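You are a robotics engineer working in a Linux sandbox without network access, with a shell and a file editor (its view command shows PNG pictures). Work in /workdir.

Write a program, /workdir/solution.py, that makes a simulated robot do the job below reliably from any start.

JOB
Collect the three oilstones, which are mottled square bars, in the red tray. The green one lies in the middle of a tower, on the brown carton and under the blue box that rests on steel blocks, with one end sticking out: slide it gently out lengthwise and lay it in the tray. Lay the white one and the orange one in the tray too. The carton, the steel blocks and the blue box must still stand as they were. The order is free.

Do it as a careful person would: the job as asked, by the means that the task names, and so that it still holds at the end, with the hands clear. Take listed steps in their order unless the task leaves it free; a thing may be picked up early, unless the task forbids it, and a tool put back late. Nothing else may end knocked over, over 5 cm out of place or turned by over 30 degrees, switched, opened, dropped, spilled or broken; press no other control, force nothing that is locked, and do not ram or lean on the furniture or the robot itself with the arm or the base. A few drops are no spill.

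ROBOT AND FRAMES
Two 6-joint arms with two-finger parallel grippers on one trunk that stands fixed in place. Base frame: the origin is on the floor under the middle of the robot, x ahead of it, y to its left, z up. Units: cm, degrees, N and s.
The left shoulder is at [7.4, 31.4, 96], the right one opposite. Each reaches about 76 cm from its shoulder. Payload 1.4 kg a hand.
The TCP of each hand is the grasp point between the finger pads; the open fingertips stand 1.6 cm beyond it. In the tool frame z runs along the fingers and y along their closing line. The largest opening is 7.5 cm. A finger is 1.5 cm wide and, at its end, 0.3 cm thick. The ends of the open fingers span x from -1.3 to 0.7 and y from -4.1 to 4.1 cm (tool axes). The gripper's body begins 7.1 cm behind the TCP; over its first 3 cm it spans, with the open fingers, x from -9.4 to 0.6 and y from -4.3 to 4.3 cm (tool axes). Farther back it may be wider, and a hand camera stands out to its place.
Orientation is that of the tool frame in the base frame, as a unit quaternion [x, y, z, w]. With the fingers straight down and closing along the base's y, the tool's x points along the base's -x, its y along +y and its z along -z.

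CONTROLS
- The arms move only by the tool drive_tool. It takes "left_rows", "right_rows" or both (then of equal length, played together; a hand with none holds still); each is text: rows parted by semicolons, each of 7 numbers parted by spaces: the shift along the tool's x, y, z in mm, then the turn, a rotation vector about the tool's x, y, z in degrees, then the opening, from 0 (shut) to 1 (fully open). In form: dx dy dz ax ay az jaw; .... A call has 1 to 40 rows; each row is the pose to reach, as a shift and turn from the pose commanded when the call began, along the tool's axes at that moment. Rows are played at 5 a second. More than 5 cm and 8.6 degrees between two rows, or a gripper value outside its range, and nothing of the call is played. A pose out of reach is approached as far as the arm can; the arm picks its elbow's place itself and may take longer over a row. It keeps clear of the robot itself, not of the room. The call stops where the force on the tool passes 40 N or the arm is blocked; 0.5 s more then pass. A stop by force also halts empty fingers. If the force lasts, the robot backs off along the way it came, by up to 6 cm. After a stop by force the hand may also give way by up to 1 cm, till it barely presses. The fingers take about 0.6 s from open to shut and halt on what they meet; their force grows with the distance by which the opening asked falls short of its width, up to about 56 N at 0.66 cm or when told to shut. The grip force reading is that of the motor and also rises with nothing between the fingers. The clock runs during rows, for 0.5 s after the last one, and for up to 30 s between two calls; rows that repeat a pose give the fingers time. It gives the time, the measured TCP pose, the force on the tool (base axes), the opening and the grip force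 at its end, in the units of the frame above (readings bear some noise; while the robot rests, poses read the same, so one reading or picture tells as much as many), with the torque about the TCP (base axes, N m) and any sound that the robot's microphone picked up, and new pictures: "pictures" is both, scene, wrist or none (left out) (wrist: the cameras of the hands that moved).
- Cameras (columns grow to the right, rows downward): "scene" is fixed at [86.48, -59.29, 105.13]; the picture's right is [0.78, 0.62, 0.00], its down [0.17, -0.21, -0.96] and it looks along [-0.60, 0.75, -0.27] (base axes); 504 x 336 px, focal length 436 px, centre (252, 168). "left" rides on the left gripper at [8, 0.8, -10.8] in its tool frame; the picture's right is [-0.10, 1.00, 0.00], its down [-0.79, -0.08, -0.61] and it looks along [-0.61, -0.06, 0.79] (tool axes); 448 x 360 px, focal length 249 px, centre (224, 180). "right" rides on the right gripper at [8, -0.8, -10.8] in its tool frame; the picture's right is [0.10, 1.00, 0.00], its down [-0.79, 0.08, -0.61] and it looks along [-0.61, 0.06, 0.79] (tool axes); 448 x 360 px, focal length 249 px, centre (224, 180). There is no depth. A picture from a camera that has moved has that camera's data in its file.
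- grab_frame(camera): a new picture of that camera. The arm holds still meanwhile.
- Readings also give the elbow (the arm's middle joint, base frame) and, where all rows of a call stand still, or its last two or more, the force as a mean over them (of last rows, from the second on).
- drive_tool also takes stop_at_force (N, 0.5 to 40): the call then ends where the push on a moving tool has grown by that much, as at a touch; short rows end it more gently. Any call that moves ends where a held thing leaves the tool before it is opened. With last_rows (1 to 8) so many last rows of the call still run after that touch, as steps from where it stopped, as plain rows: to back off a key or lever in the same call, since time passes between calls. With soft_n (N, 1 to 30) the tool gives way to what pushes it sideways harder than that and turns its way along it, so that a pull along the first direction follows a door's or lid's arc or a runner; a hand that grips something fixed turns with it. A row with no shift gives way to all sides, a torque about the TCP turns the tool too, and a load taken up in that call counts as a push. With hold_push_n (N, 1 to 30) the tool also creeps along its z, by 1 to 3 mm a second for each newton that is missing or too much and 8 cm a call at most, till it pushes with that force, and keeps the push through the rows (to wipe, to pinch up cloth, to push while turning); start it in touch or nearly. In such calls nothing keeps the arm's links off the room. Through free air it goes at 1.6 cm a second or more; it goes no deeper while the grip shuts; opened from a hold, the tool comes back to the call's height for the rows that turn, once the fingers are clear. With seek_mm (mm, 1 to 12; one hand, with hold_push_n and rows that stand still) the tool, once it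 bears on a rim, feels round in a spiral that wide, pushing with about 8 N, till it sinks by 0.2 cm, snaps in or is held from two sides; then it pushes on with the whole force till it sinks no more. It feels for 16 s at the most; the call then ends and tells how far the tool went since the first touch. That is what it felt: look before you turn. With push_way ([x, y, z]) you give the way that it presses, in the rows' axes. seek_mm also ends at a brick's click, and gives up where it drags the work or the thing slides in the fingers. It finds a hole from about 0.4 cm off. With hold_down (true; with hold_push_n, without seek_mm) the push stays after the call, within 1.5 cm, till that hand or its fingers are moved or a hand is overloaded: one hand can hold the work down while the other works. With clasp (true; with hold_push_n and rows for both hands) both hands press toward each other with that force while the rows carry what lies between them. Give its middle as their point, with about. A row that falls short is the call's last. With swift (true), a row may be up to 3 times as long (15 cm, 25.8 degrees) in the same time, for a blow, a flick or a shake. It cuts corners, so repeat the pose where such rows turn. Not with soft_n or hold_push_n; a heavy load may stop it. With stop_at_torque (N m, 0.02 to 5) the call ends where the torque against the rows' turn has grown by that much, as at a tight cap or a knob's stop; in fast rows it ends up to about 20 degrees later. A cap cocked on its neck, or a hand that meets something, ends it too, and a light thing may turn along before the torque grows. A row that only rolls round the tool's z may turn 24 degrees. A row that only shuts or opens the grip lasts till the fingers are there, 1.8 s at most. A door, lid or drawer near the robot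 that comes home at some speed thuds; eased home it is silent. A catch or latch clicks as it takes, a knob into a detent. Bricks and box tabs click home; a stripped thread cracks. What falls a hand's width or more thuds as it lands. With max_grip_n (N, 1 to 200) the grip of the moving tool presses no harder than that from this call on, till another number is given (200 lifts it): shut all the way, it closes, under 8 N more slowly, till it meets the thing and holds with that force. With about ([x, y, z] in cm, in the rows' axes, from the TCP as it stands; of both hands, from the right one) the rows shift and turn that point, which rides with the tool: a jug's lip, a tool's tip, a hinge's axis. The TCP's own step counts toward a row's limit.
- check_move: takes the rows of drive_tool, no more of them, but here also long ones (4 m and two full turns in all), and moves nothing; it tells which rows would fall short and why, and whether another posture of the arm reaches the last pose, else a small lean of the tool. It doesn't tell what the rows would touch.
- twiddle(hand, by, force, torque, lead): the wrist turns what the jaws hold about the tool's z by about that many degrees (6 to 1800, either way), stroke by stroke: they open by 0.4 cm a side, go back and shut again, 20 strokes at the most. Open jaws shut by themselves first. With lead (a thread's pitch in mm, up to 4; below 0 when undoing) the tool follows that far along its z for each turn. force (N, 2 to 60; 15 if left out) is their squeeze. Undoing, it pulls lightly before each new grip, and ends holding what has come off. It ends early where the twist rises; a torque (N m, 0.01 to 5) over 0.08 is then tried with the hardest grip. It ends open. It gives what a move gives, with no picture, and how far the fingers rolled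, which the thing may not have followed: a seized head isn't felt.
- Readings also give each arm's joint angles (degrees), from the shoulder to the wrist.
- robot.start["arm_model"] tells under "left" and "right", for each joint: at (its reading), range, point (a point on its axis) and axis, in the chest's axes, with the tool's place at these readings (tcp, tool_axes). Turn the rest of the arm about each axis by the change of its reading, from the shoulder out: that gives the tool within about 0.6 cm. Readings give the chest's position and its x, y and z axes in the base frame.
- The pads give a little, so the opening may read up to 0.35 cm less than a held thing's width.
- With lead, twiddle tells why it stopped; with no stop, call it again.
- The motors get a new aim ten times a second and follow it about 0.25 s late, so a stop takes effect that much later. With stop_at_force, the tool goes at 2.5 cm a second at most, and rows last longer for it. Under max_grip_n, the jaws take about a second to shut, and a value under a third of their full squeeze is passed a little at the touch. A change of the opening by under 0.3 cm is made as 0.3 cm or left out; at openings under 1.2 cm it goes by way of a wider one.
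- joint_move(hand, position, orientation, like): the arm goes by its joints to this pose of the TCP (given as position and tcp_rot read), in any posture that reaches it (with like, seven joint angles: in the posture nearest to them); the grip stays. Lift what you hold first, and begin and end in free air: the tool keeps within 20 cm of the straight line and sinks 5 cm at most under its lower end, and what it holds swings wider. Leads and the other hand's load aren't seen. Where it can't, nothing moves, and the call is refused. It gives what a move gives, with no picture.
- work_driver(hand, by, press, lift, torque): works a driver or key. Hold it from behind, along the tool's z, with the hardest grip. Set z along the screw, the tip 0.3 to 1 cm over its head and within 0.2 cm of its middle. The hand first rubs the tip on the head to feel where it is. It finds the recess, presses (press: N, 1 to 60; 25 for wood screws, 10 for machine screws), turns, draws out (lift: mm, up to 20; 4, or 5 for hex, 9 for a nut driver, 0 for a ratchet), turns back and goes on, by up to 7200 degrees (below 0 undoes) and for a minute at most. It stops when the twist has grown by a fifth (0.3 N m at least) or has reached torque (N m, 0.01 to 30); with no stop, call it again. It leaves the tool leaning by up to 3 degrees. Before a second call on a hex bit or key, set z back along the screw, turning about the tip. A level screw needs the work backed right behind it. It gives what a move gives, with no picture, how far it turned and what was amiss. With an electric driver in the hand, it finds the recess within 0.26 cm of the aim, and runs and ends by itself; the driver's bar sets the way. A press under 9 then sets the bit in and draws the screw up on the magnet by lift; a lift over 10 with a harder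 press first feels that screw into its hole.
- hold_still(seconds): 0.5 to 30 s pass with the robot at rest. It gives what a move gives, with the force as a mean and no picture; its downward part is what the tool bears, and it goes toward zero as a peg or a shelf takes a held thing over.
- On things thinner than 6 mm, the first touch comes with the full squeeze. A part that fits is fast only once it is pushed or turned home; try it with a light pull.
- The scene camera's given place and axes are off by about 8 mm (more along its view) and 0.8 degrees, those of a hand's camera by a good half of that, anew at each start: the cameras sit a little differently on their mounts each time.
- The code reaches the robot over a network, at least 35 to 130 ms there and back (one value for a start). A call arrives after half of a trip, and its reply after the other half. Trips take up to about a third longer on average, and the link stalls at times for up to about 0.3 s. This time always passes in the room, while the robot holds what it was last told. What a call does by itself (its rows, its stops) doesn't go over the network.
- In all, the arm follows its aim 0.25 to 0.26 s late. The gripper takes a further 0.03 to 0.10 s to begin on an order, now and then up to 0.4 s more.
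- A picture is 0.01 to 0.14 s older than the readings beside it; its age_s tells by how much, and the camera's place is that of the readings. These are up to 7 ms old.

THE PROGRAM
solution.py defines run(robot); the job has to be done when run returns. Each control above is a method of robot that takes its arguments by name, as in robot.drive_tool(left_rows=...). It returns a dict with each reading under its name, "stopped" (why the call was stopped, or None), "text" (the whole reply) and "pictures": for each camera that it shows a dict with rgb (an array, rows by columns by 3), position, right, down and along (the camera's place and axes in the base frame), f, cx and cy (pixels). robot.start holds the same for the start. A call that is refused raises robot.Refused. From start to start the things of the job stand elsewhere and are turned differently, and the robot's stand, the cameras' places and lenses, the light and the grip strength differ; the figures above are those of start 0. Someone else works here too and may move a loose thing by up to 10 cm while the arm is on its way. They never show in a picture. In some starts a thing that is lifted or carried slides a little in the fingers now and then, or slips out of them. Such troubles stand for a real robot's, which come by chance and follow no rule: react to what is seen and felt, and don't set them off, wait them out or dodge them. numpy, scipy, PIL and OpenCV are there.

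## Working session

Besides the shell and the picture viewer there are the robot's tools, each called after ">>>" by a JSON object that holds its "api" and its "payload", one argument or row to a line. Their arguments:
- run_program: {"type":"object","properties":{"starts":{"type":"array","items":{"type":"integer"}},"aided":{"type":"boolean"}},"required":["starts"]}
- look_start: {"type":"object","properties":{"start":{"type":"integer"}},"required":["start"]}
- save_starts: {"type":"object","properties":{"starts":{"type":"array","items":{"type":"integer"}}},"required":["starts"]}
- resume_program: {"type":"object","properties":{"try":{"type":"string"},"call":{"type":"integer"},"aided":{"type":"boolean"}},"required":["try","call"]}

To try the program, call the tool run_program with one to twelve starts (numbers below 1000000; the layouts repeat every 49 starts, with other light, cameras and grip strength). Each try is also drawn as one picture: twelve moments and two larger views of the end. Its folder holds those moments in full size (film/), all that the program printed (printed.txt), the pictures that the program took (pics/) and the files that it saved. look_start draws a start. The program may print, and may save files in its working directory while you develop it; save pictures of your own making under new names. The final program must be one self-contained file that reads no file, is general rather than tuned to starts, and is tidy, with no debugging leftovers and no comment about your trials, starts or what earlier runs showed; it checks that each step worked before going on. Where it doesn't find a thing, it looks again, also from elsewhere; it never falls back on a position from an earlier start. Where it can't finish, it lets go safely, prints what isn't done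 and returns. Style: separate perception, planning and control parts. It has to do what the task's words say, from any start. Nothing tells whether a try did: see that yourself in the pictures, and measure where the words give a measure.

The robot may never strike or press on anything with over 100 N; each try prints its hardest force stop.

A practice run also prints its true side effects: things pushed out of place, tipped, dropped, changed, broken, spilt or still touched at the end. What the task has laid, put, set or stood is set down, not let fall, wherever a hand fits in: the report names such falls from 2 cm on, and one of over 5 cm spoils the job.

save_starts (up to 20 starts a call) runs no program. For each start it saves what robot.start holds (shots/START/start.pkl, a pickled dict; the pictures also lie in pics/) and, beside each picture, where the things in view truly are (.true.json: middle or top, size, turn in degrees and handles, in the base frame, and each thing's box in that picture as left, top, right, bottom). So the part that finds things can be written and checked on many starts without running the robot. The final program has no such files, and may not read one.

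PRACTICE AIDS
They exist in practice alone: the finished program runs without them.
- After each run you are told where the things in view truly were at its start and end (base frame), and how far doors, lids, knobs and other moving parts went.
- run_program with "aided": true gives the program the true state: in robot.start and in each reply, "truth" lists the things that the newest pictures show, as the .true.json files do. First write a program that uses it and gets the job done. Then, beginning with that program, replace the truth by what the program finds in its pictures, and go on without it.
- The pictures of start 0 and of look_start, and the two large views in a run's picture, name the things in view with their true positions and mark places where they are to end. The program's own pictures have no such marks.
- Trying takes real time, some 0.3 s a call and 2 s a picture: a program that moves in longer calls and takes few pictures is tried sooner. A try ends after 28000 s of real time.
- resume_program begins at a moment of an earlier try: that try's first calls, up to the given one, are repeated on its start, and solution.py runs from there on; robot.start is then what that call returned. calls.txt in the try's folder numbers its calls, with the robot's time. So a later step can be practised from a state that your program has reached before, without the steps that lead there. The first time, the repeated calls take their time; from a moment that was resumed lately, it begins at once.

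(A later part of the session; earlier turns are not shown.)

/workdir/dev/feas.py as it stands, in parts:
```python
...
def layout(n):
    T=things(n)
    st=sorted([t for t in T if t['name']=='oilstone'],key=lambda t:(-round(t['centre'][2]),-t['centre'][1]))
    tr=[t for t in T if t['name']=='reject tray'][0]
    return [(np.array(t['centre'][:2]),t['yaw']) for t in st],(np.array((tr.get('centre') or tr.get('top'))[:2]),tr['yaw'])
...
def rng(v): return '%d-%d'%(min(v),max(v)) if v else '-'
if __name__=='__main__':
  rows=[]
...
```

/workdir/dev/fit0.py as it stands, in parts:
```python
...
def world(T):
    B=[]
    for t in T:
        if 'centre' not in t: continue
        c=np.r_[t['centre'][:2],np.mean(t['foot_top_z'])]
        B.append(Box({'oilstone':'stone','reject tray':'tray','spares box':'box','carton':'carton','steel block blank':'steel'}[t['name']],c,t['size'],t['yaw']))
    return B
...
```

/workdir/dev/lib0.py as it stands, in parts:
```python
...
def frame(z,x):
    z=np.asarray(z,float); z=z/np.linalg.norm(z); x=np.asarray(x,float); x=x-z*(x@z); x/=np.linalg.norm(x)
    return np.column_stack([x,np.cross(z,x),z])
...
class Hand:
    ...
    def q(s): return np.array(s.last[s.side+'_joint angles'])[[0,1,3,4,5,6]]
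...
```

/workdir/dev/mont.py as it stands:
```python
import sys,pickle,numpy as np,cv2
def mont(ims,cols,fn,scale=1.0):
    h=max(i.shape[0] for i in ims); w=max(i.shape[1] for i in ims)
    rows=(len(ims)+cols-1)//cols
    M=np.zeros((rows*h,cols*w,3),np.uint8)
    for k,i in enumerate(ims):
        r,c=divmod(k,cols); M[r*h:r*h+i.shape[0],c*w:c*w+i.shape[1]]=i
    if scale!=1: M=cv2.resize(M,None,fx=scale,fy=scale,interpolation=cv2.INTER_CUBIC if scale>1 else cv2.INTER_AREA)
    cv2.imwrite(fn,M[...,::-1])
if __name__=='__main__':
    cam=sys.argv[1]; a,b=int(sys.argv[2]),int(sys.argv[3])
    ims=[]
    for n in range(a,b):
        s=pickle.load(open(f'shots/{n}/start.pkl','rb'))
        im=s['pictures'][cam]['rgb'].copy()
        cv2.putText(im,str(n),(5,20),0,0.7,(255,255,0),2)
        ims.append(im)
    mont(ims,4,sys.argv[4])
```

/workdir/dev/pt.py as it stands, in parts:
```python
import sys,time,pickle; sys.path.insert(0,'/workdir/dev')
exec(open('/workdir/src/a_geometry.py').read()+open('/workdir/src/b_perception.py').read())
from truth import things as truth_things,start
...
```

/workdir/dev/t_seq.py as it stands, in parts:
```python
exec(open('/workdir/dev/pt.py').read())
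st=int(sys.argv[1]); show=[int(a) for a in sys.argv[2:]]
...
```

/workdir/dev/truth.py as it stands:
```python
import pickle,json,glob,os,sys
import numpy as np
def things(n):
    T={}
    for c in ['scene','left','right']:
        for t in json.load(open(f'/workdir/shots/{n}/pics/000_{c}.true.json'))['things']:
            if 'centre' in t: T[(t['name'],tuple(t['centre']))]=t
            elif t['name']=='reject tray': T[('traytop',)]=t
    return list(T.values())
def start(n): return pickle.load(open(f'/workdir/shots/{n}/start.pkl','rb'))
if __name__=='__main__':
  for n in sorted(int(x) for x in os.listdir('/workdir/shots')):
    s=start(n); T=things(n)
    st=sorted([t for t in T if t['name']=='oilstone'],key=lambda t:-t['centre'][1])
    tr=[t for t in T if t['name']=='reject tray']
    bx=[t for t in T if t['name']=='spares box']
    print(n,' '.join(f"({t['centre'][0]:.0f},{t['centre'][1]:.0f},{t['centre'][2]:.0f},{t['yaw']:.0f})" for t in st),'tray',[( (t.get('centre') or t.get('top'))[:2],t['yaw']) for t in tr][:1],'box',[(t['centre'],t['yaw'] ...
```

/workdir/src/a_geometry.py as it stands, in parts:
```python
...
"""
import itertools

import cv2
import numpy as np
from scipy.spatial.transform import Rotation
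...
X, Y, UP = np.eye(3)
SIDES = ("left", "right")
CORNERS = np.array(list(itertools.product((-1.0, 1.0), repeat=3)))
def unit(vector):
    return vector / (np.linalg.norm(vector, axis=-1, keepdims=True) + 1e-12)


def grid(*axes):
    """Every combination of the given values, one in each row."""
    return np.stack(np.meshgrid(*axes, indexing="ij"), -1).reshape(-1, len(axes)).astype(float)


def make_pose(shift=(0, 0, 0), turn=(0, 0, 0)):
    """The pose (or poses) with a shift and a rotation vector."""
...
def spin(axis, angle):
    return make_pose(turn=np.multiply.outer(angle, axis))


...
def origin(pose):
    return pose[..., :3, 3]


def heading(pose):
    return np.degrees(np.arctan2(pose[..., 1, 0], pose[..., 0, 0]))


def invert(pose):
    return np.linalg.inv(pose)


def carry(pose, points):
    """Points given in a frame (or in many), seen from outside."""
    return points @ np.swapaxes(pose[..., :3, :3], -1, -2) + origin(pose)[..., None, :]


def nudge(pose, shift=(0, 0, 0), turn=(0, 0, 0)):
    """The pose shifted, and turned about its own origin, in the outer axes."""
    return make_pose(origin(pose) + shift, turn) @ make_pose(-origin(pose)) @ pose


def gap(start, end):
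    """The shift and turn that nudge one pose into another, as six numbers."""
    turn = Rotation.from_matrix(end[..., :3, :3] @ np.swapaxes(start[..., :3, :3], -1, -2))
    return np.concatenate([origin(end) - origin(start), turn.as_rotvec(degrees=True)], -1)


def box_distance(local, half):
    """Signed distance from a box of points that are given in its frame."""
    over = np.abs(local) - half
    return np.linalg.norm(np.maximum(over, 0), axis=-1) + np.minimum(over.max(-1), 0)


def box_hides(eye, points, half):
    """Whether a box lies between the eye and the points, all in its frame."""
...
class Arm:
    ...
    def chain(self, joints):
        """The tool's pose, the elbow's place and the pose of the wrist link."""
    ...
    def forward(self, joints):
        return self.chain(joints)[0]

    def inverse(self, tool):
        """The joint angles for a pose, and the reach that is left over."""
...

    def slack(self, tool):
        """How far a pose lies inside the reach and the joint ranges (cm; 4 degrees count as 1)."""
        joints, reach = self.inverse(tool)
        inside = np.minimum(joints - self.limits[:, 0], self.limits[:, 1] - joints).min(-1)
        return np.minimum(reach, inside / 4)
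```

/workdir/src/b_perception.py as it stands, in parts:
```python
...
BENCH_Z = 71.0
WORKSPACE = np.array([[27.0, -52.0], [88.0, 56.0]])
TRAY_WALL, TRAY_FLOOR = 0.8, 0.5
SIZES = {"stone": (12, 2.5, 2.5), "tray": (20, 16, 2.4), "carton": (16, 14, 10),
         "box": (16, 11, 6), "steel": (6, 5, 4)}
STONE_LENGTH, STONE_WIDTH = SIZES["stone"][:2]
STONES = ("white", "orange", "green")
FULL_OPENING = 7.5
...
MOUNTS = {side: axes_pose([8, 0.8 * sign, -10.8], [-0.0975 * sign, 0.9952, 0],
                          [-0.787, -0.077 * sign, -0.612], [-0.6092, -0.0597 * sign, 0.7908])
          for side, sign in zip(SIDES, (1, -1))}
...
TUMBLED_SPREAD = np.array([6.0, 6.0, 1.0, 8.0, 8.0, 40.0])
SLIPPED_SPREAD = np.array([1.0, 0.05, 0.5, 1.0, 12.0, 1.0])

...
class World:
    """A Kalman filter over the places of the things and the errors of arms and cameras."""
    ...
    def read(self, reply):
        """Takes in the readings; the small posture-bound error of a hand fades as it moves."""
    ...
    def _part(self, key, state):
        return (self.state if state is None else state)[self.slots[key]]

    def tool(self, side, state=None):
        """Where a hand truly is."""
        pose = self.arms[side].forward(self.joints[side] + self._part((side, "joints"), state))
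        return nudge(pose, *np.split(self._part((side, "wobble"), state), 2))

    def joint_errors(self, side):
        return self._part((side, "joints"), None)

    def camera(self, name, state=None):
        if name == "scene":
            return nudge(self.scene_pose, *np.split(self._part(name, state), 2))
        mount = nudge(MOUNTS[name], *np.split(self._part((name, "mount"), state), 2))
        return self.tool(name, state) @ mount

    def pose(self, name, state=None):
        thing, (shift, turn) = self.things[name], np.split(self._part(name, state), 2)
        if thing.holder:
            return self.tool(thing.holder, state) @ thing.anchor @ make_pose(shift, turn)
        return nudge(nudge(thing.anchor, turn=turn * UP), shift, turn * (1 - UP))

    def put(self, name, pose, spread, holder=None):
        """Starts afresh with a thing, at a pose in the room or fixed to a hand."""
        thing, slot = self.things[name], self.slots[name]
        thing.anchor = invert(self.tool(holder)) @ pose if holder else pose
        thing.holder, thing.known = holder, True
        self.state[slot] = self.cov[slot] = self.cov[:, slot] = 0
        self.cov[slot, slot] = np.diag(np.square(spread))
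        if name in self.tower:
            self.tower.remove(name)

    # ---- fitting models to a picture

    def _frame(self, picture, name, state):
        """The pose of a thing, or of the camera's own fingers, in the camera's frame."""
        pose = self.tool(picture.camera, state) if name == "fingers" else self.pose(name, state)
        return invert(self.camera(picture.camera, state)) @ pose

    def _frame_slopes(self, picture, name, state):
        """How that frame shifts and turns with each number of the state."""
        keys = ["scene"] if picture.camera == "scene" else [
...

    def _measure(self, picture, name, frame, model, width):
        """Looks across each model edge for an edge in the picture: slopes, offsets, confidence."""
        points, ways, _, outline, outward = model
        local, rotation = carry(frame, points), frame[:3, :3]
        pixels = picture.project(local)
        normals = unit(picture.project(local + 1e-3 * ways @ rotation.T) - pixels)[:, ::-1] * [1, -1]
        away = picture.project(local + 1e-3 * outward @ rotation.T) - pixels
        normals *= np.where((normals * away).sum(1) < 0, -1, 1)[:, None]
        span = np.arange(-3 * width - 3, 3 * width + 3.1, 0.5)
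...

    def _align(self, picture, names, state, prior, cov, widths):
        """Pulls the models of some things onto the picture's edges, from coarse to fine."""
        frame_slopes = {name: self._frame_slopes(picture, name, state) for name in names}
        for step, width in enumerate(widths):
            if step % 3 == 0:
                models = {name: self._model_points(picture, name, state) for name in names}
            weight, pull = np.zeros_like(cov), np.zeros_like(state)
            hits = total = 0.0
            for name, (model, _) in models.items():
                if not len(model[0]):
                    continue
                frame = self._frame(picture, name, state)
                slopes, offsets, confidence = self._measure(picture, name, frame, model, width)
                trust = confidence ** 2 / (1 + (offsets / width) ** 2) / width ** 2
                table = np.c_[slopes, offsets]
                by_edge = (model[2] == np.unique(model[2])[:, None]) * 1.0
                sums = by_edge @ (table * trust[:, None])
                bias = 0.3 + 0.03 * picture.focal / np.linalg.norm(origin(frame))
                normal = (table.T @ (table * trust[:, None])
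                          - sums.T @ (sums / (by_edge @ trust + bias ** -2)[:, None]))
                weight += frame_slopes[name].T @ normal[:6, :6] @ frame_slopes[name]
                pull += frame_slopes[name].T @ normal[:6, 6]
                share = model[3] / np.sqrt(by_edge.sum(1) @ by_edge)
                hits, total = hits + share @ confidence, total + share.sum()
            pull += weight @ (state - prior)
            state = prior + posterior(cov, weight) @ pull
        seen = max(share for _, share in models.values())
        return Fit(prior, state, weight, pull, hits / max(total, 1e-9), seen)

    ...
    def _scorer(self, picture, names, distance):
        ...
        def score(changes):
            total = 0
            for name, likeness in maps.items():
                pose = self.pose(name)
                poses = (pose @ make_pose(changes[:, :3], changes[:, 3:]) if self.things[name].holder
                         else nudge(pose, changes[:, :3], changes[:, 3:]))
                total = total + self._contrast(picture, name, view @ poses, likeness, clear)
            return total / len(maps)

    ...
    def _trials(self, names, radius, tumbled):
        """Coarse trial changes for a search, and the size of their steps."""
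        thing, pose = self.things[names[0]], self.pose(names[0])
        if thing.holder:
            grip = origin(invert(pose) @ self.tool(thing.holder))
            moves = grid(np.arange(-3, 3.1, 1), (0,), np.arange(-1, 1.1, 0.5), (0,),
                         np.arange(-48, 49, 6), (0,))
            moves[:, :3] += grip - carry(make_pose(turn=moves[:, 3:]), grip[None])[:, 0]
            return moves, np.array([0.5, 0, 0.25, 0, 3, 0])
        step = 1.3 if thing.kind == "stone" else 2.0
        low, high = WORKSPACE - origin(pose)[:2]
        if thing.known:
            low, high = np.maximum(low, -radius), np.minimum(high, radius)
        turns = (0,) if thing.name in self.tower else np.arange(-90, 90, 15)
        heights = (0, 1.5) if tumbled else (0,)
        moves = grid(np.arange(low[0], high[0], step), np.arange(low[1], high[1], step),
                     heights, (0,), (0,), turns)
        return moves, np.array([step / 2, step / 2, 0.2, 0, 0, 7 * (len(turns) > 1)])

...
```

```bash
cd /workdir
python3 - <<'E'
p='src/a_geometry.py'; s=open(p).read()
a=s.index('    def slack(self, tool):')
s=s[:a]+'''    def slack(self, tool, errors):
        """How far a pose lies inside the reach and the joint ranges (cm; 4 degrees count as 1)."""
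        joints, reach = self.inverse(tool)
        low, high = self.limits.T + errors
        return np.minimum(reach, np.minimum(joints - low, high - joints).min(-1) / 4)


'''
s=s.replace('''    return make_pose(origin(pose) + shift, turn) @ make_pose(-origin(pose)) @ pose
''','''    moved = make_pose(shift, turn) @ pose
    moved[..., :3, 3] = origin(pose) + shift
    return moved
''')
s=s.replace('''def box_distance(''','''def span(change):
    """How far and by what angle such six numbers move a pose."""
    return np.linalg.norm(change[..., :3], axis=-1), np.linalg.norm(change[..., 3:], axis=-1)


def box_distance(''')
open(p,'w').write(s)
p='src/b_perception.py'; s=open(p).read()
a=s.index('    def _measure('); b=s.index('    def _align(')
import re
s=s[:a]+re.sub(r'\bspan\b','across',s[a:b])+s[b:]
s=s.replace("return self.tool(thing.holder, state) @ thing.anchor @ make_pose(shift, turn)","return self.tool(thing.holder, state) @ make_pose(shift, turn) @ thing.anchor")
s=s.replace('''                pose = self.pose(name)
                poses = (pose @ make_pose(changes[:, :3], changes[:, 3:]) if self.things[name].holder
                         else nudge(pose, changes[:, :3], changes[:, 3:]))
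''','''                poses = self.pose(name, self.state + changes @ np.eye(len(self.state))[self.slots[name]])
''')
s=s.replace('''        return (self.state if state is None else state)[self.slots[key]]''','''        return (self.state if state is None else state)[..., self.slots[key]]''')
s=s.replace('''            grip = origin(invert(pose) @ self.tool(thing.holder))
            moves = grid(np.arange(-3, 3.1, 1), (0,), np.arange(-1, 1.1, 0.5), (0,),
                         np.arange(-48, 49, 6), (0,))
            moves[:, :3] += grip - carry(make_pose(turn=moves[:, 3:]), grip[None])[:, 0]
            return moves, np.array([0.5, 0, 0.25, 0, 3, 0])''','''            shifts = np.arange(-2, 2.1, 0.5)
            moves = grid(shifts, (0,), shifts, (0,), np.arange(-48, 49, 6), (0,))
            return moves, np.array([0.25, 0, 0.25, 0, 3, 0])''')
s=s.replace("SLIPPED_SPREAD = np.array([1.0, 0.05, 0.5, 1.0, 12.0, 1.0])","SLIPPED_SPREAD = np.array([0.8, 0.05, 0.8, 1.0, 12.0, 1.0])")
s=re.sub(r'np\.split\((self\._part\([^\n]*?state\)), 2\)',r'np.split(\1, 2, -1)',s)
open(p,'w').write(s)
E
grep -n "np.split" src/b_perception.py
cat > src/c_planning.py <<'E'


# ==============================================================================
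# Planning
# ==============================================================================

# A finger's edges in tool axes: x, thickness, z.
FINGER_EDGES = np.array([
    [0.65, 0.3, 1.65], [0.65, 0.42, 0.6], [0.65, 0.55, -0.4], [0.65, 0.8, -1.4], [0.65, 1.25, -2.5],
    [0.65, 1.7, -3.6], [0.65, 2.3, -5.2], [-0.75, 0.3, 1.6], [-1.5, 0.3, 0.7], [-2.3, 0.3, -0.3],
    [-3.1, 0.3, -1.3], [-4.0, 0.4, -2.3], [-5.0, 0.6, -3.4], [-7.0, 1.0, -4.7], [-9.4, 2.2, -5.7]])
# Balls (x, y, z, radius) that stand for the gripper's rail, its body and its camera.
BODY_BALLS = np.vstack([grid((-8.4, -4.4, -0.4), (-3.4, 0, 3.4), (-8.0,), (1.3,)),
                        grid((-4.4,), (0,), (-11, -14.5, -18), (3.4,)),
                        [[8.7, 0, -11.7, 2.0], [4.0, 0, -11.5, 1.5]]])
ROBOT_BEAM = (make_pose([2, 0, 80]), np.array([14.0, 50.0, 11.0]))
PARKED = {"left": (24, 45, 99), "right": (24, -45, 99)}
GAZE = unit(np.array([-0.34, 0.0, 0.94]))

TIP_GAP = 0.55          # of the fingertips above what the stone lies on
RELEASE_OPENING = 3.3
LIFT = 4.2              # of a carried stone above its place
PULL = 12.0             # of the green stone out of the tower
MIN_SLACK, MIN_ROOM = 0.45, 0.2
REGRASP_COST = 5.0

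Pick = namedtuple("Pick", "side offset grasp opening way")
Place = namedtuple("Place", "pose in_tray")


def hand_balls(opening):
    """Balls that stand for a hand; they grow with the doubt far from the fingertips."""
    edges = np.vstack([FINGER_EDGES, FINGER_EDGES[FINGER_EDGES[:, 2] > -1.5] * [1, 0, 1]])
    fingers = np.vstack([(edges + opening / 2 * Y) * [1, sign, 1] for sign in (1, -1)])
    balls = np.vstack([np.c_[fingers, np.zeros(len(fingers))], BODY_BALLS])
    balls[:, 3] += 0.03 * np.maximum(np.hypot(balls[:, 0], balls[:, 2]) - 3, 0)
    return balls


def stone_outline(heights):
    half = STONE_WIDTH / 2
    return grid(np.linspace(-0.5, 0.5, 9) * STONE_LENGTH, (-half, half), heights)


def grasp_family():
    """Poses of the tool on a lying stone, in the stone's frame, and what speaks against each."""
    along, tilt, flip = grid((-5.1, -4, -2, 0, 2, 4), (-28, -20, -10, 0, 12, 24, 33, 40, 45), (0, 180)).T
    turned, balls = spin(Y, tilt) @ spin(X, 180), hand_balls(STONE_WIDTH)
    lowest = (carry(turned, balls[:, :3])[..., 2] - balls[:, 3]).min(-1)
    grasps = nudge(turned, np.c_[along, 0 * along, TIP_GAP - STONE_WIDTH / 2 - lowest])
    pad = grid(np.arange(-2.9, 0.6, 0.2), (0,), np.arange(-1.3, 1.6, 0.2))
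    pad = pad[pad[:, 0] > 0.8 * pad[:, 2] - 2.0]
    area = 0.04 * (box_distance(carry(grasps, pad), np.array(SIZES["stone"]) / 2) < 0).sum(-1)
    cost = 0.15 * np.abs(along) + 4 / np.maximum(area, 0.1)
    return (spin(UP, flip) @ grasps)[area > 2], cost[area > 2]


def skews(in_tower):
    """Turns (and their costs) by which closing pads may bring a stone into line with them."""
    if in_tower:
        turns = grid((0, -8, 8, -90, 90), (0,), (0,))
    else:
        turns = grid((0, -12, 12), (0,), (0, -20, 20, -36, 36))
    return spin(UP, turns[:, 2]) @ spin(X, turns[:, 0]), (
        0.14 * (np.abs(turns[:, 0]) % 90) + 0.07 * np.abs(turns[:, 2]))


def leans():
    """Poses (and their costs) in which a stone may be let go, relative to lying flat."""
    turns = np.array([[0, 0, 0], [12, 0, 0], [-12, 0, 0], [25, 0, 0], [-25, 0, 0],
                      [0, 10, 0], [0, -10, 0]], float)
    poses = make_pose(turn=turns)
    lowest = carry(poses, CORNERS * np.array(SIZES["stone"]) / 2)[..., 2].min(-1)
    return nudge(poses, np.outer(-lowest - STONE_WIDTH / 2, UP)), np.abs(turns) @ [0.12, 0.3, 0]


def straight(start, end, step=2.5):
    change = gap(start, end)
    count = int(max(np.divide(span(change), (step, 5.5)))) + 1
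    return nudge(start, *np.split(np.outer(np.arange(1, count + 1) / count, change), 2, -1))


def swung(arm, start, end):
    """The path on which all joints turn evenly."""
    first, last = arm.inverse(start)[0], arm.inverse(end)[0]
    fine = arm.forward(np.linspace(first, last, 13))
    lengths, angles = span(gap(fine[:-1], fine[1:]))
    count = int(12 * max(lengths.max() / 2.5, angles.max() / 5.5)) + 1
    return arm.forward(np.linspace(first, last, count + 1)[1:])


def facing_down(bearing, outward=0, sideways=0, roll=0):
    """A tool pose with the fingers down and the camera toward the robot, then tilted and rolled."""
    return spin(UP, bearing) @ spin(Y, 180 - outward) @ spin(X, sideways) @ spin(UP, roll)


class Planner:
    """Chooses viewpoints, grasps, places and paths from what the world model believes."""

    def __init__(self, world):
        self.world = world
        self.grasps, self.grasp_costs = grasp_family()
        self.random = np.random.default_rng(1)
        self.eyes = []

    # ---- reach and room

    def _obstacles(self):
        boxes = [ROBOT_BEAM]
        for name, thing in self.world.things.items():
            if not thing.known or thing.holder:
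                continue
            pose = self.world.pose(name)
            if thing.kind != "tray":
                boxes.append((pose, thing.half))
                continue
            for axis, sign in itertools.product((X, Y), (-1, 1)):
                wall = pose @ make_pose(sign * axis * (thing.half - TRAY_WALL / 2))
                boxes.append((wall, thing.half * (1 - axis) + axis * TRAY_WALL / 2))
        return boxes

    def _clearance(self, points, radii):
        """Distances (up to 5) of sets of balls from the things, and from the bench."""
        room = np.full(points.shape[:-1], 5.0)
        for pose, half in self._obstacles():
            near = (np.abs(points - origin(pose)) < np.abs(pose[:3, :3]) @ half + 5 + radii[:, None]).all(-1)
            distance = box_distance(carry(invert(pose), points[near]), half)
            room[near] = np.minimum(room[near], distance - np.broadcast_to(radii, near.shape)[near])
        return room.min(-1), (points[..., 2] - radii).min(-1) - self.world.bench_height()

    def _room(self, side, tools, opening, load=None):
        """Clearance of an arm, with a stone if that is given in the tool's frame."""
        arm, balls = self.world.arms[side], hand_balls(opening)
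        if load is not None:
            corners = carry(load, stone_outline((-STONE_WIDTH / 2, STONE_WIDTH / 2)))
            balls = np.vstack([balls, np.c_[corners, np.zeros(len(corners))]])
        _, elbow, link = arm.chain(arm.inverse(tools)[0])
        wrist = carry(link, np.array([[0, 0, 0], [arm.LINK, 0, 0], [arm.LINK, 0, 4]]))
        fore = wrist[..., :1, :] + (elbow[..., None, :] - wrist[..., :1, :]) * [[0.25], [0.5]]
        points = np.concatenate([carry(tools, balls[:, :3]), wrist, fore], -2)
        return self._clearance(points, np.r_[balls[:, 3], np.full(5, 4.2)])

    def _slack(self, side, tools):
        return self.world.arms[side].slack(tools, self.world.joint_errors(side))

    def _rate(self, side, tools, opening, shifts):
        """The cost of working at each tool pose, coming and going by the given shifts."""
        costs = np.full(tools.shape[:-2], np.inf)
        good = self._slack(side, tools) > MIN_SLACK
        poses = nudge(tools[good][:, None], shifts)
        slack = self._slack(side, poses).min(-1)
        room, height = self._room(side, poses[slack > MIN_SLACK], opening)
        good[good] = slack > MIN_SLACK
        room = np.where(height.min(-1) > 0.1, room.min(-1), 0)
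        costs[good] = np.where(room > MIN_ROOM, 1.5 / (slack[slack > MIN_SLACK] + 0.3)
                               + 0.7 / np.clip(room, MIN_ROOM, 2), np.inf)
        return costs

    # ---- paths and viewpoints

    def _margin(self, side, path, load):
        joints = self.world.arms[side].inverse(path)[0]
        if self._slack(side, path[1:]).min() < 0.1 or np.abs(np.diff(joints, axis=0)).max() > 14:
            return -np.inf
        return np.minimum(*self._room(side, path, self.world.opening[side], load)).min()

    def route(self, side, goal):
        """A clear path from the hand to a pose, as direct as can be, or None."""
        arm, start, load = self.world.arms[side], self.world.tool(side), self.world.load(side)
        ends = np.minimum(*self._room(side, np.array([start, goal]), self.world.opening[side], load))
        needed = min(ends.min() - 0.3, 2.5 if load is None else 1.3)
        first, last = arm.inverse(start)[0], arm.inverse(goal)[0]
        shares, scatter = self.random.random((2, 400, 1))
        vias = first + (last - first) * shares + self.random.normal(size=(400, 6)) * 35 * scatter
        detours = np.linalg.norm(vias - first, axis=1) + np.linalg.norm(vias - last, axis=1)
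        vias = arm.forward(vias[np.argsort(detours)])
        paths = itertools.chain(
            [straight(start, goal), swung(arm, start, goal)],
            (np.vstack([swung(arm, start, via), swung(arm, via, goal)])
             for via in vias[self._slack(side, vias) > MIN_SLACK]))
        for path in paths:
            if self._margin(side, np.vstack([start[None], path]), load) > needed:
                return path
        return None

    def parked(self, side):
        x, y, _ = PARKED[side] - self.world.arms[side].base
        return nudge(facing_down(np.degrees(np.arctan2(y, x))), PARKED[side])

    def viewpoint(self, side, target):
        """A pose well above the things from which a hand's camera sees a point, from a new side."""
        arm, count = self.world.arms[side], 800
        x, y, _ = target - arm.base
        angles = self.random.uniform(-1, 1, (4, count)) * [[25], [45], [30], [100]]
        turned = facing_down(*(angles + [[np.degrees(np.arctan2(y, x))], [20], [0], [0]]))
        gaze = turned[:, :3, :3] @ GAZE
        distance = self.random.uniform(24, 55, count)
        eyes = target - gaze * distance[:, None]
        tools = nudge(turned, eyes - turned[:, :3, :3] @ origin(MOUNTS[side]))
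        good = (self._slack(side, tools) > 2) & (origin(tools)[:, 2] > BENCH_Z + 21)
        good &= np.minimum(*self._room(side, tools, FULL_OPENING)) > 4.5
        costs = distance / 20 + 2 * gaze[:, 2]
        for eye, direction in self.eyes:
            costs += np.exp(-np.linalg.norm(eyes - eye, axis=1) / 12 - np.linalg.norm(gaze - direction, axis=1))
        for name in ("box", "carton"):
            if self.world.things[name].known:
                back = invert(self.world.pose(name))
                costs += 3 * box_hides(carry(back, eyes), carry(back, target[None]), self.world.things[name].half)
        if not good.any():
            return None
        best = np.where(good, costs, np.inf).argmin()
        self.eyes.append((eyes[best], gaze[best]))
        return tools[best]

    # ---- where a stone may be laid

    def _spots(self, poses, name):
        """The clearance of a stone at each of these poses from the other things."""
        outline = stone_outline((0,))
        with self.world.without(name):
            return self._clearance(carry(poses, outline), np.zeros(len(outline)))[0]

    def tray_slots(self, name):
        """Poses in the tray for a stone, at costs that heed the room left for the others."""
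        tray = self.world.things["tray"]
        x, y, turn = grid(np.arange(-7, 7.1, 1), np.arange(-5, 5.1, 1), np.arange(-90, 90, 15)).T
        height = TRAY_FLOOR - tray.half[2] + STONE_WIDTH / 2
        local = make_pose(np.c_[x, y, height + 0 * x], np.outer(turn, UP))
        inside = (np.abs(carry(local, stone_outline((0,)))[..., :2]) < tray.half[:2] - TRAY_WALL).all((1, 2))
        poses = self.world.pose("tray") @ local[inside]
        room = self._spots(poses, name)
        poses, costs = poses[room > 0.4], 1.2 / np.minimum(room[room > 0.4], 2.5)
        others = sum(not self.world.in_tray(other) for other in STONES if other != name)
        if others and len(poses):
            tools = poses[:, None] @ self.grasps
            slack = np.maximum(*(self._slack(side, tools) for side in SIDES))
            reach = np.where(slack > MIN_SLACK, self.grasp_costs + 1.5 / (np.abs(slack) + 0.3), 12).min(1)
            worth = np.exp(-costs - reach)
            between = carry(invert(poses)[:, None] @ poses, stone_outline((0,))[::2] * [1, 0, 0])
            apart = box_distance(between, self.world.things[name].half).min(-1) - STONE_WIDTH / 2
            apart = np.minimum(apart, apart.T)
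            fits = np.where(apart > 0.7, np.exp(-2.5 / np.maximum(apart, 0.7)), 0)
            choices = fits * worth
            left = choices.sum(1) if others == 1 else (choices @ fits * choices).sum(1)
            costs = costs + np.log((left.max() + 1e-20) / (left + 1e-20))
        keep = np.argsort(costs)[:200]
        return poses[keep], costs[keep]

    def bench_spots(self, name):
        """Poses on the free bench where a stone can wait for another grasp."""
        points = self.world.bench_points()
        points = points[np.linalg.norm(points[:, :2] - [6, 0], axis=1) < 62]
        points = points[self.random.integers(len(points), size=600)]
        poses = make_pose(points + STONE_WIDTH / 2 * UP, np.outer(self.random.uniform(-90, 90, 600), UP))
        room = self._spots(poses, name)
        good = (room > 1.5) & self.world.on_bench(carry(poses, grid((-5, 0, 5), (-2, 2), (0,)))).all(-1)
        return poses[good][:200], 2 / room[good][:200]

    def _laying(self, name, side, grasps, poses, costs, leaning):
        """Costs of laying a stone at each pose with each grasp, and the poses of release."""
        tilts, tilt_costs = (part[:None if leaning else 1] for part in leans())
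        poses = (poses[:, None] @ tilts).reshape(-1, 4, 4)
        with self.world.without(name):
            rates = self._rate(side, poses[:, None] @ grasps, RELEASE_OPENING, np.outer((0, LIFT), UP))
        return poses, rates + np.add.outer(costs, tilt_costs).reshape(-1, 1)

    def _onward(self, name, spots, slots):
        """The cost of taking a stone from each spot on the bench into the tray."""
        totals = np.full(len(spots), 30.0)
        for side in SIDES:
            laying = self._laying(name, side, self.grasps, *slots, False)[1].min(0, initial=np.inf)
            useful = np.argsort(laying + self.grasp_costs)[:30]
            with self.world.without(name):
                rates = self._rate(side, spots[:, None] @ self.grasps[useful], 5.2, np.outer((0, LIFT), UP))
            totals = np.minimum(totals, (rates + (laying + self.grasp_costs)[useful]).min(1))
        return totals + REGRASP_COST

    def _goals(self, name):
        """Where a stone may go next, with costs: into the tray, or else onto the bench."""
        slots = self.tray_slots(name)
        yield slots, True
        spots, costs = self.bench_spots(name)
        yield (spots, costs + self._onward(name, spots, slots)), False

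    # ---- the two decisions

    def _takings(self, name, side):
        """The grasps with which a hand can take a stone: number, cost and how it is done."""
        stone, in_tower = self.world.pose(name), name in self.world.tower
        way = -stone[:3, 0] if in_tower else UP
        shifts = np.outer((0, 2, 5, PULL) if in_tower else (0, 2, 6), way)
        turns, turn_costs = skews(in_tower)
        pivots = make_pose(origin(self.grasps) * X)
        offsets = pivots @ turns[:, None] @ invert(pivots)
        if not in_tower:
            offsets = nudge(offsets, np.abs(turns[:, None, 2, 1:2]) * 2.2 * UP)
        openings = (FULL_OPENING, 5.4, 4.2)
        costs = np.array([self._rate(side, stone @ offsets @ self.grasps, opening, shifts)
                          for opening in openings]) + turn_costs[:, None] + self.grasp_costs
        for number in range(len(self.grasps)):
            opening, turn = np.unravel_index(costs[..., number].argmin(), costs.shape[:2])
            if np.isfinite(costs[opening, turn, number]):
                pick = Pick(side, offsets[turn, number], self.grasps[number], openings[opening], way)
                yield costs[opening, turn, number], pick

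    def pick(self, name, unrest=0.0):
        """How best to take a stone so that it gets into the tray, or None."""
        takings = {side: list(self._takings(name, side)) for side in SIDES}
        best, lowest = None, np.inf
        for goals, in_tray in self._goals(name):
            for side, options in takings.items():
                if options and len(goals[0]):
                    grasps = np.array([pick.grasp for _, pick in options])
                    costs = self._laying(name, side, grasps, *goals, len(options) < 12)[1].min(0)
                    costs += [cost + unrest * self.random.random() for cost, _ in options]
                    if costs.min() < lowest:
                        best, lowest = options[costs.argmin()][1], costs.min()
            if lowest < 14:
                break
        self.cost = lowest
        return best

    def places(self, name):
        """Where to let go of a held stone, the best places first."""
        side = self.world.things[name].holder
        grasp, options = invert(self.world.load(side))[None], []
        for goals, in_tray in self._goals(name):
            poses, costs = self._laying(name, side, grasp, *goals, True)
            options += [(cost, Place(pose, in_tray)) for pose, (cost,) in zip(poses, costs) if cost < np.inf]
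            options.sort(key=lambda option: option[0])
            if options and options[0][0] < 11:
                break
        self.cost = options[0][0] if options else np.inf
        return [place for _, place in options[:8]]
E
python3 - <<'E'
p='/workdir/src/a_geometry.py'; s=open(p).read()
s=s.replace("import itertools\n","import itertools\nfrom collections import namedtuple\nfrom contextlib import contextmanager\n")
open(p,'w').write(s)
p='/workdir/src/b_perception.py'; s=open(p).read()
s=s.replace('''    # ---- fitting models to a picture
''','''    @contextmanager
    def without(self, name):
        """For a while, leaves a thing out of account."""
        thing = self.things[name]
        known, thing.known = thing.known, False
        yield
        thing.known = known

    def load(self, side):
        """The pose of what a hand holds, in its tool frame, or None."""
        for name, thing in self.things.items():
            if thing.holder == side:
                return invert(self.tool(side)) @ self.pose(name)
        return None

    def bench_height(self):
        return origin(self.pose("tray"))[2] - self.things["tray"].half[2]

    def in_tray(self, name):
        """Whether a stone is believed to lie flat on the tray's floor."""
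        thing, tray = self.things[name], self.things["tray"]
        corners = carry(invert(self.pose("tray")) @ self.pose(name), CORNERS * thing.half)
        inside = (np.abs(corners[:, :2]) < tray.half[:2] - TRAY_WALL + 0.5).all()
        low = corners[:, 2].max() < TRAY_FLOOR - tray.half[2] + STONE_WIDTH + 1.0
        return thing.known and not thing.holder and inside and low

    def bench_points(self):
        points = grid(np.arange(WORKSPACE[0, 0], WORKSPACE[1, 0]), np.arange(WORKSPACE[0, 1], WORKSPACE[1, 1]), (self.bench_height(),))
        return points[self.on_bench(points)]

    def on_bench(self, points):
        hull = cv2.convexHull(np.float32(self.footholds + [p + [12, 0] for p in self.footholds]))
        flat = points.reshape(-1, 3)
        return np.array([cv2.pointPolygonTest(hull, (float(p[0]), float(p[1])), False) >= 0 for p in flat]).reshape(points.shape[:-1])

    # ---- fitting models to a picture
''')
open(p,'w').write(s)
E
sed -i "s#exec(open('/workdir/src/a_geometry.py').read()+open('/workdir/src/b_perception.py').read())#import glob\nexec(compile(''.join(open(f).read() for f in sorted(glob.glob('/workdir/src/*.py'))),'/workdir/dev/cat.py','exec')); open('/workdir/dev/cat.py','w').write(''.join(open(f).read() for f in sorted(glob.glob('/workdir/src/*.py'))))#" dev/pt.py
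cat > dev/t_plan.py <<'E'
exec(open('/workdir/dev/pt.py').read())
from feas import layout
def true_world(n):
    st,tr=layout(n); w=World(start(n))
    for k in w.tower: w.state[w.slots[k]][:2]=st[0][0]-[0.5,-4.1]; w.things[k].known=True
    for k,(c,y) in zip(('white','orange'),st[1:]): w.put(k,make_pose(np.r_[c,72.25],y*UP),np.zeros(6))
    w.put('tray',make_pose(np.r_[tr[0],72.2],tr[1]*UP),np.zeros(6))
    w.footholds=[origin(w.pose(k))[:2] for k in ('white','orange')]+[p[:2] for k in ('carton','tray') for p in carry(w.pose(k),CORNERS*w.things[k].half*.6)]
    return w
def desc(p):
    g=p.grasp; tilt=np.degrees(np.arcsin(-g[2,0])); s=origin(g)[0]*np.sign(g[0,0]); r=Rotation.from_matrix(p.offset[:3,:3]).as_euler('ZYX',degrees=True)
    return '%s s%.0f t%.0f%s%s%s'%(p.side[0].upper(),s,tilt,' r%.0f'%r[2] if abs(r[2])>1 else '',' g%.0f'%r[0] if abs(r[0])>1 else '',' o%.0f'%p.opening if p.opening<7 else '')
def settle(w,side,T): w.joints[side]=w.arms[side].inverse(T)[0]
if __name__=='__main__':
 for n in map(int,sys.argv[1:]):
    w=true_world(n); P=Planner(w); out=[]; t0=time.time()
    for name in STONES:
        for k in range(3):
            for sd in SIDES: settle(w,sd,P.parked(sd))
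            p=P.pick(name)
            if p is None: out.append(name[0]+': NONE'); break
            c=P.cost; T=w.pose(name)@p.offset@p.grasp; w.opening[p.side]=p.opening
            r1=P.route(p.side,nudge(T,p.way*6))
            settle(w,p.side,T); tw=name in w.tower; w.put(name,T@invert(p.grasp),np.zeros(6),p.side); w.opening[p.side]=2.5
            settle(w,p.side,nudge(T,p.way*(PULL if tw else LIFT)))
            pl=P.places(name)
            if not pl: out.append(name[0]+': NOPLACE'); w.things[name].holder=None; w.things[name].known=False; break
            r2=P.route(p.side,nudge(pl[0].pose@p.grasp,LIFT*UP)); q=pl[0].pose; lean=np.degrees(np.arccos(min(1,q[2,2])))
            w.put(name,make_pose(np.r_[origin(q)[:2],72.75 if pl[0].in_tray else 72.25],heading(q)*UP),np.zeros(6))
            out.append('%s:%s>%s%s %.0f%s%s'%(name[0],desc(p),'T' if pl[0].in_tray else '(%.0f,%.0f)'%tuple(origin(q)[:2]),' l%.0f'%lean if lean>1 else '',c,' !R1' if r1 is None else '',' !R2' if r2 is None else ''))
            if pl[0].in_tray: break
    print(n,'ok ' if all(w.in_tray(k) for k in STONES) else 'BAD','%.0fs'%(time.time()-t0),' | '.join(out),flush=True)
E
export OMP_NUM_THREADS=1 OPENBLAS_NUM_THREADS=1; python3 dev/t_plan.py 0 1 2 8
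```

```text
214:        return nudge(pose, *np.split(self._part((side, "wobble"), state), 2, -1))
221:            return nudge(self.scene_pose, *np.split(self._part(name, state), 2, -1))
222:        mount = nudge(MOUNTS[name], *np.split(self._part((name, "mount"), state), 2, -1))
226:        thing, (shift, turn) = self.things[name], np.split(self._part(name, state), 2, -1)
0 ok  3s w:L s-0 t12>T 5 | o:R s0 t45>T 4 | g:L s-4 t-10 r-8 o4>T 7
1 ok  2s w:R s0 t45>T 4 | o:R s0 t12 g-20>T 6 | g:R s-5 t-10 r-90 o4>(44,-32) 16 | g:R s0 t33>T 4
2 ok  3s w:L s0 t-0>T 6 | o:R s0 t45>T 4 | g:L s-4 t-0>T 6
8 ok  4s w:R s-0 t45>T 6 | o:R s0 t45>T 5 | g:L s-5 t-10 r-90 o4>(54,4) 15 !R1 | g:R s-0 t45>T 4
```

```bash
cd /workdir && python3 - <<'E'
p='/workdir/src/c_planning.py'; s=open(p).read()
s=s.replace("cost = 0.15 * np.abs(along) + 4 / np.maximum(area, 0.1)","cost = 0.15 * np.abs(along) + 4 / np.maximum(area, 0.1) + (tilt / 40) ** 2")
s=s.replace('''self.grasps, opening, shifts)
                          for opening in openings])''','''self.grasps, opening, shifts)
                          + 1.5 / (opening - STONE_WIDTH - 0.5) for opening in openings])''')
open(p,'w').write(s)
E
export OMP_NUM_THREADS=1 OPENBLAS_NUM_THREADS=1; python3 dev/t_plan.py $(seq 0 24) > /tmp/a.txt & python3 dev/t_plan.py $(seq 25 48) > /tmp/b.txt; wait; cat /tmp/a.txt /tmp/b.txt
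```

```text
0 ok  3s w:L s-0 t12>T 6 | o:R s0 t33>T 6 | g:L s-4 t-10 r-8 o5>T 8
1 ok  2s w:R s0 t24>T 5 | o:R s0 t12 g-20>T 7 | g:R s-5 t-10 r-90>(44,-32) 17 | g:R s0 t24>T 5
2 ok  3s w:L s0 t-0>T 6 | o:R s0 t12>T 5 | g:L s-4 t-0>T 7
3 ok  5s w:L s0 t24>T 5 | o:R s0 t-0 g-20>T 6 | g:L s-4 t-0>(46,10) 16 | g:L s2 t-20>T 6
4 ok  4s w:L s0 t33 g20>T 8 | o:R s-0 t24>T 6 | g:R s-5 t-10 r-90>T l10 14
5 ok  4s w:L s2 t45>T 10 | o:R s0 t-0>T 6 | g:L s-5 t-0 r-8 o5>(53,11) 20 | g:L s4 t40>T 7
6 ok  2s w:L s0 t-10 o5>T 7 | o:R s-0 t33 o4>T 7 | g:L s-4 t-10 r-8 o5>T 10
7 BAD 5s w:L s4 t45>T 7 | o: NONE | g:L s-5 t-10 r-90>(55,13) 19 | g:R s4 t40>T 8
8 ok  4s w:R s-0 t45>T 7 | o:R s0 t45>T 6 | g:L s-5 t-10 r-90>(54,4) 17 !R1 | g:R s-0 t45>T 5
9 ok  3s w:L s4 t-0 o5>(53,8) 17 | w:R s-0 t45>T 6 | o:R s2 t33 g20>T 8 | g:R s-5 t-10 r-90>(54,-29) 17 | g:R s2 t40>T 6
10 BAD 7s w:L s0 t-0>(53,16) 24 | w:R s4 t45>T l12 9 | o:L s4 t45 r-12 g20>T l10 13 | g:L s-5 t-10 r-90>(55,15) 42 | g:L s0 t-20>(54,16) 38 | g:L s0 t-0>(54,14) 38
11 ok  4s w:L s4 t24 o5>T 6 | o:R s4 t12 g36>T 8 | g:L s-4 t-10>T 5
12 ok  4s w:R s2 t24>T 5 | o:R s0 t12>T 5 | g:L s-5 t-10 r-90>(52,-5) l12 18 | g:R s-0 t24 o5>T 5
13 ok  4s w:R s2 t45 r-12 g36>T l25 16 | o:R s4 t45>T 7 | g:L s-5 t-10 r-90>(51,9) 17 | g:R s2 t45>T 6
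14 ok  4s w:R s4 t45>T 7 | o:R s0 t45 g-20>T 9 | g:L s-5 t-10 r-90>T l25 13
15 ok  4s w:R s-0 t24>T 6 | o:R s0 t40>T 7 | g:R s-5 t-10 r-90>(56,10) l25 20 | g:L s-0 t40 o5>T 6
16 ok  3s w:L s-0 t12>T 5 | o:R s-0 t-0>T 5 | g:L s-4 t-0 r-8 o4>T 11
17 ok  3s w:R s0 t45 g36>T 10 | o:R s0 t33>T 6 | g:R s-5 t-10 r-90>(50,-11) 17 | g:R s0 t33>T 6
18 ok  4s w:L s2 t24>T 5 | o:R s-2 t-28>T 6 | g:L s-4 t-0>(62,23) l12 40 | g:L s0 t24 r-12 g20>T 10
19 ok  3s w:L s0 t33>T 7 | o:R s2 t33>T 5 | g:R s-5 t-10 r-90>(50,-18) 16 | g:R s-0 t33>T 5
20 ok  5s w:L s0 t33>T 5 | o:L s4 t45 g-20 o5>(41,13) 21 | o:R s2 t33>T 6 | g:L s-5 t-0 r-8 o5>(45,14) 20 | g:L s-4 t45 r-12 g36>T 13
21 ok  3s w:L s2 t12 r-12 o5>T l12 10 | o:R s4 t24>T 6 | g:L s-4 t-0>T l12 7
22 BAD 1s w:R s4 t45 r-12 g36>T l12 14 | o:R s4 t45>T l12 9 | g: NONE
23 ok  3s w:R s0 t-10 r-12>T 6 | o:R s-0 t12>T 5 | g:R s-5 t-10 r-90>T 9
24 ok  3s w:L s2 t24>T 5 | o:R s-0 t33>(59,-4) 39 | o:L s-5 t-0 r-12 g36>T 12 | g:L s-5 t-0 r-8 o5>T l10 12
25 ok  2s w:R s2 t24>T 6 | o:R s0 t-0>T 4 | g:R s4 t45 r-8 o4>T 11
26 BAD 1s w: NONE | o:R s4 t45 g36>T l12 12 | g: NONE
27 ok  2s w:L s0 t-20>T 9 | o:R s-0 t40 g20>T 9 | g:L s-4 t-10>T 9
28 ok  4s w:L s-0 t45>T 7 | o:R s0 t33>T 8 | g:L s-5 t-10 r-90>T l10 12
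29 ok  4s w:R s2 t24>T 5 | o:R s0 t12>T 4 | g:L s-4 t-0>(49,2) 19 | g:L s4 t33>T 8
30 BAD 1s w:R s2 t45>T l25 13 | o:R s4 t45>T 6 | g: NONE
31 ok  7s w:R s0 t33>T 5 | o:R s-0 t33>(51,7) 39 | o:L s0 t-10 o5>T l25 38 | g:L s-5 t-10 r-90>(50,9) 23 | g:L s0 t-20>(48,8) l12 15 | g:R s0 t33>T 6
32 ok  3s w:L s-0 t40>T 5 | o:R s-4 t-10 g20>T 9 | g:R s-5 t-10 r-90>T l12 11
33 ok  2s w:R s-0 t12>T 5 | o:R s2 t-0>T 6 | g:R s4 t45>T 8
34 BAD 5s w:R s4 t40>T l25 19 | o:R s-2 t-28 g36>T l12 17 | g:L s-5 t-10 r-90>(63,7) l12 43 | g:R s4 t45>(63,2) 40 | g:L s2 t45>(63,5) 40
35 ok  3s w:L s-0 t33>T 6 | o:R s4 t33>T 7 | g:L s-5 t-20 r-8 o5>T 9
36 ok  1s w:R s4 t45>T 9 | o:R s-0 t-0>T 5 | g:R s4 t45>T 8
37 ok  5s w:L s4 t40 g20 o5>T 9 | o:R s-0 t-0>T 4 | g:L s-4 t-0>(49,12) 14 | g:L s-0 t33>T 5
38 ok  2s w:R s0 t12>T 6 | o:R s-0 t-10>T 5 | g:L s-4 t-0>T l12 8
39 ok  3s w:L s4 t-0>T 6 | o:R s2 t24>T 6 | g:L s-5 t-0 r-8 o5>T 9
40 ok  4s w:R s0 t33>T 5 | o:R s-4 t-0 g36>T 10 | g:L s-5 t-0 r-8 o5>(51,11) 18 | g:L s-4 t40>T 8
41 ok  4s w:L s-0 t33>T l12 7 | o:R s-2 t33 g-36>T 10 | g:L s-4 t-10>T 7
42 ok  2s w:R s-2 t-20>T 6 | o:R s-0 t-0 o5>T 6 | g:R s4 t45>T l12 9
43 ok  3s w:R s4 t45>T 8 | o:R s-0 t33>T 6 | g:R s-5 t-10 r-90>(58,4) l25 17 | g:R s2 t45 g20>T 8
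44 BAD 4s w: NONE | o:R s-0 t33>T 6 | g:L s-5 t-10 r-90>(63,18) l12 21 | g:L s2 t40 g-20>T 8
45 ok  3s w:R s2 t45 g20>T 10 | o:R s4 t45>T 7 | g:L s-5 t-10 r-90>(53,11) 18 | g:R s2 t45>T 6
46 ok  4s w:L s2 t24>T 5 | o:R s-0 t12>T 5 | g:L s-4 t-10>T 6
47 ok  1s w:R s-0 t40>T 6 | o:R s0 t-10 r12 g20>T 9 | g:R s-5 t-10 r-90>T 10
48 ok  3s w:R s4 t24 o5>T 6 | o:R s0 t12>T 6 | g:R s-5 t-10 r-90>(60,-22) 43 | g:R s4 t12 r12>T 8
```

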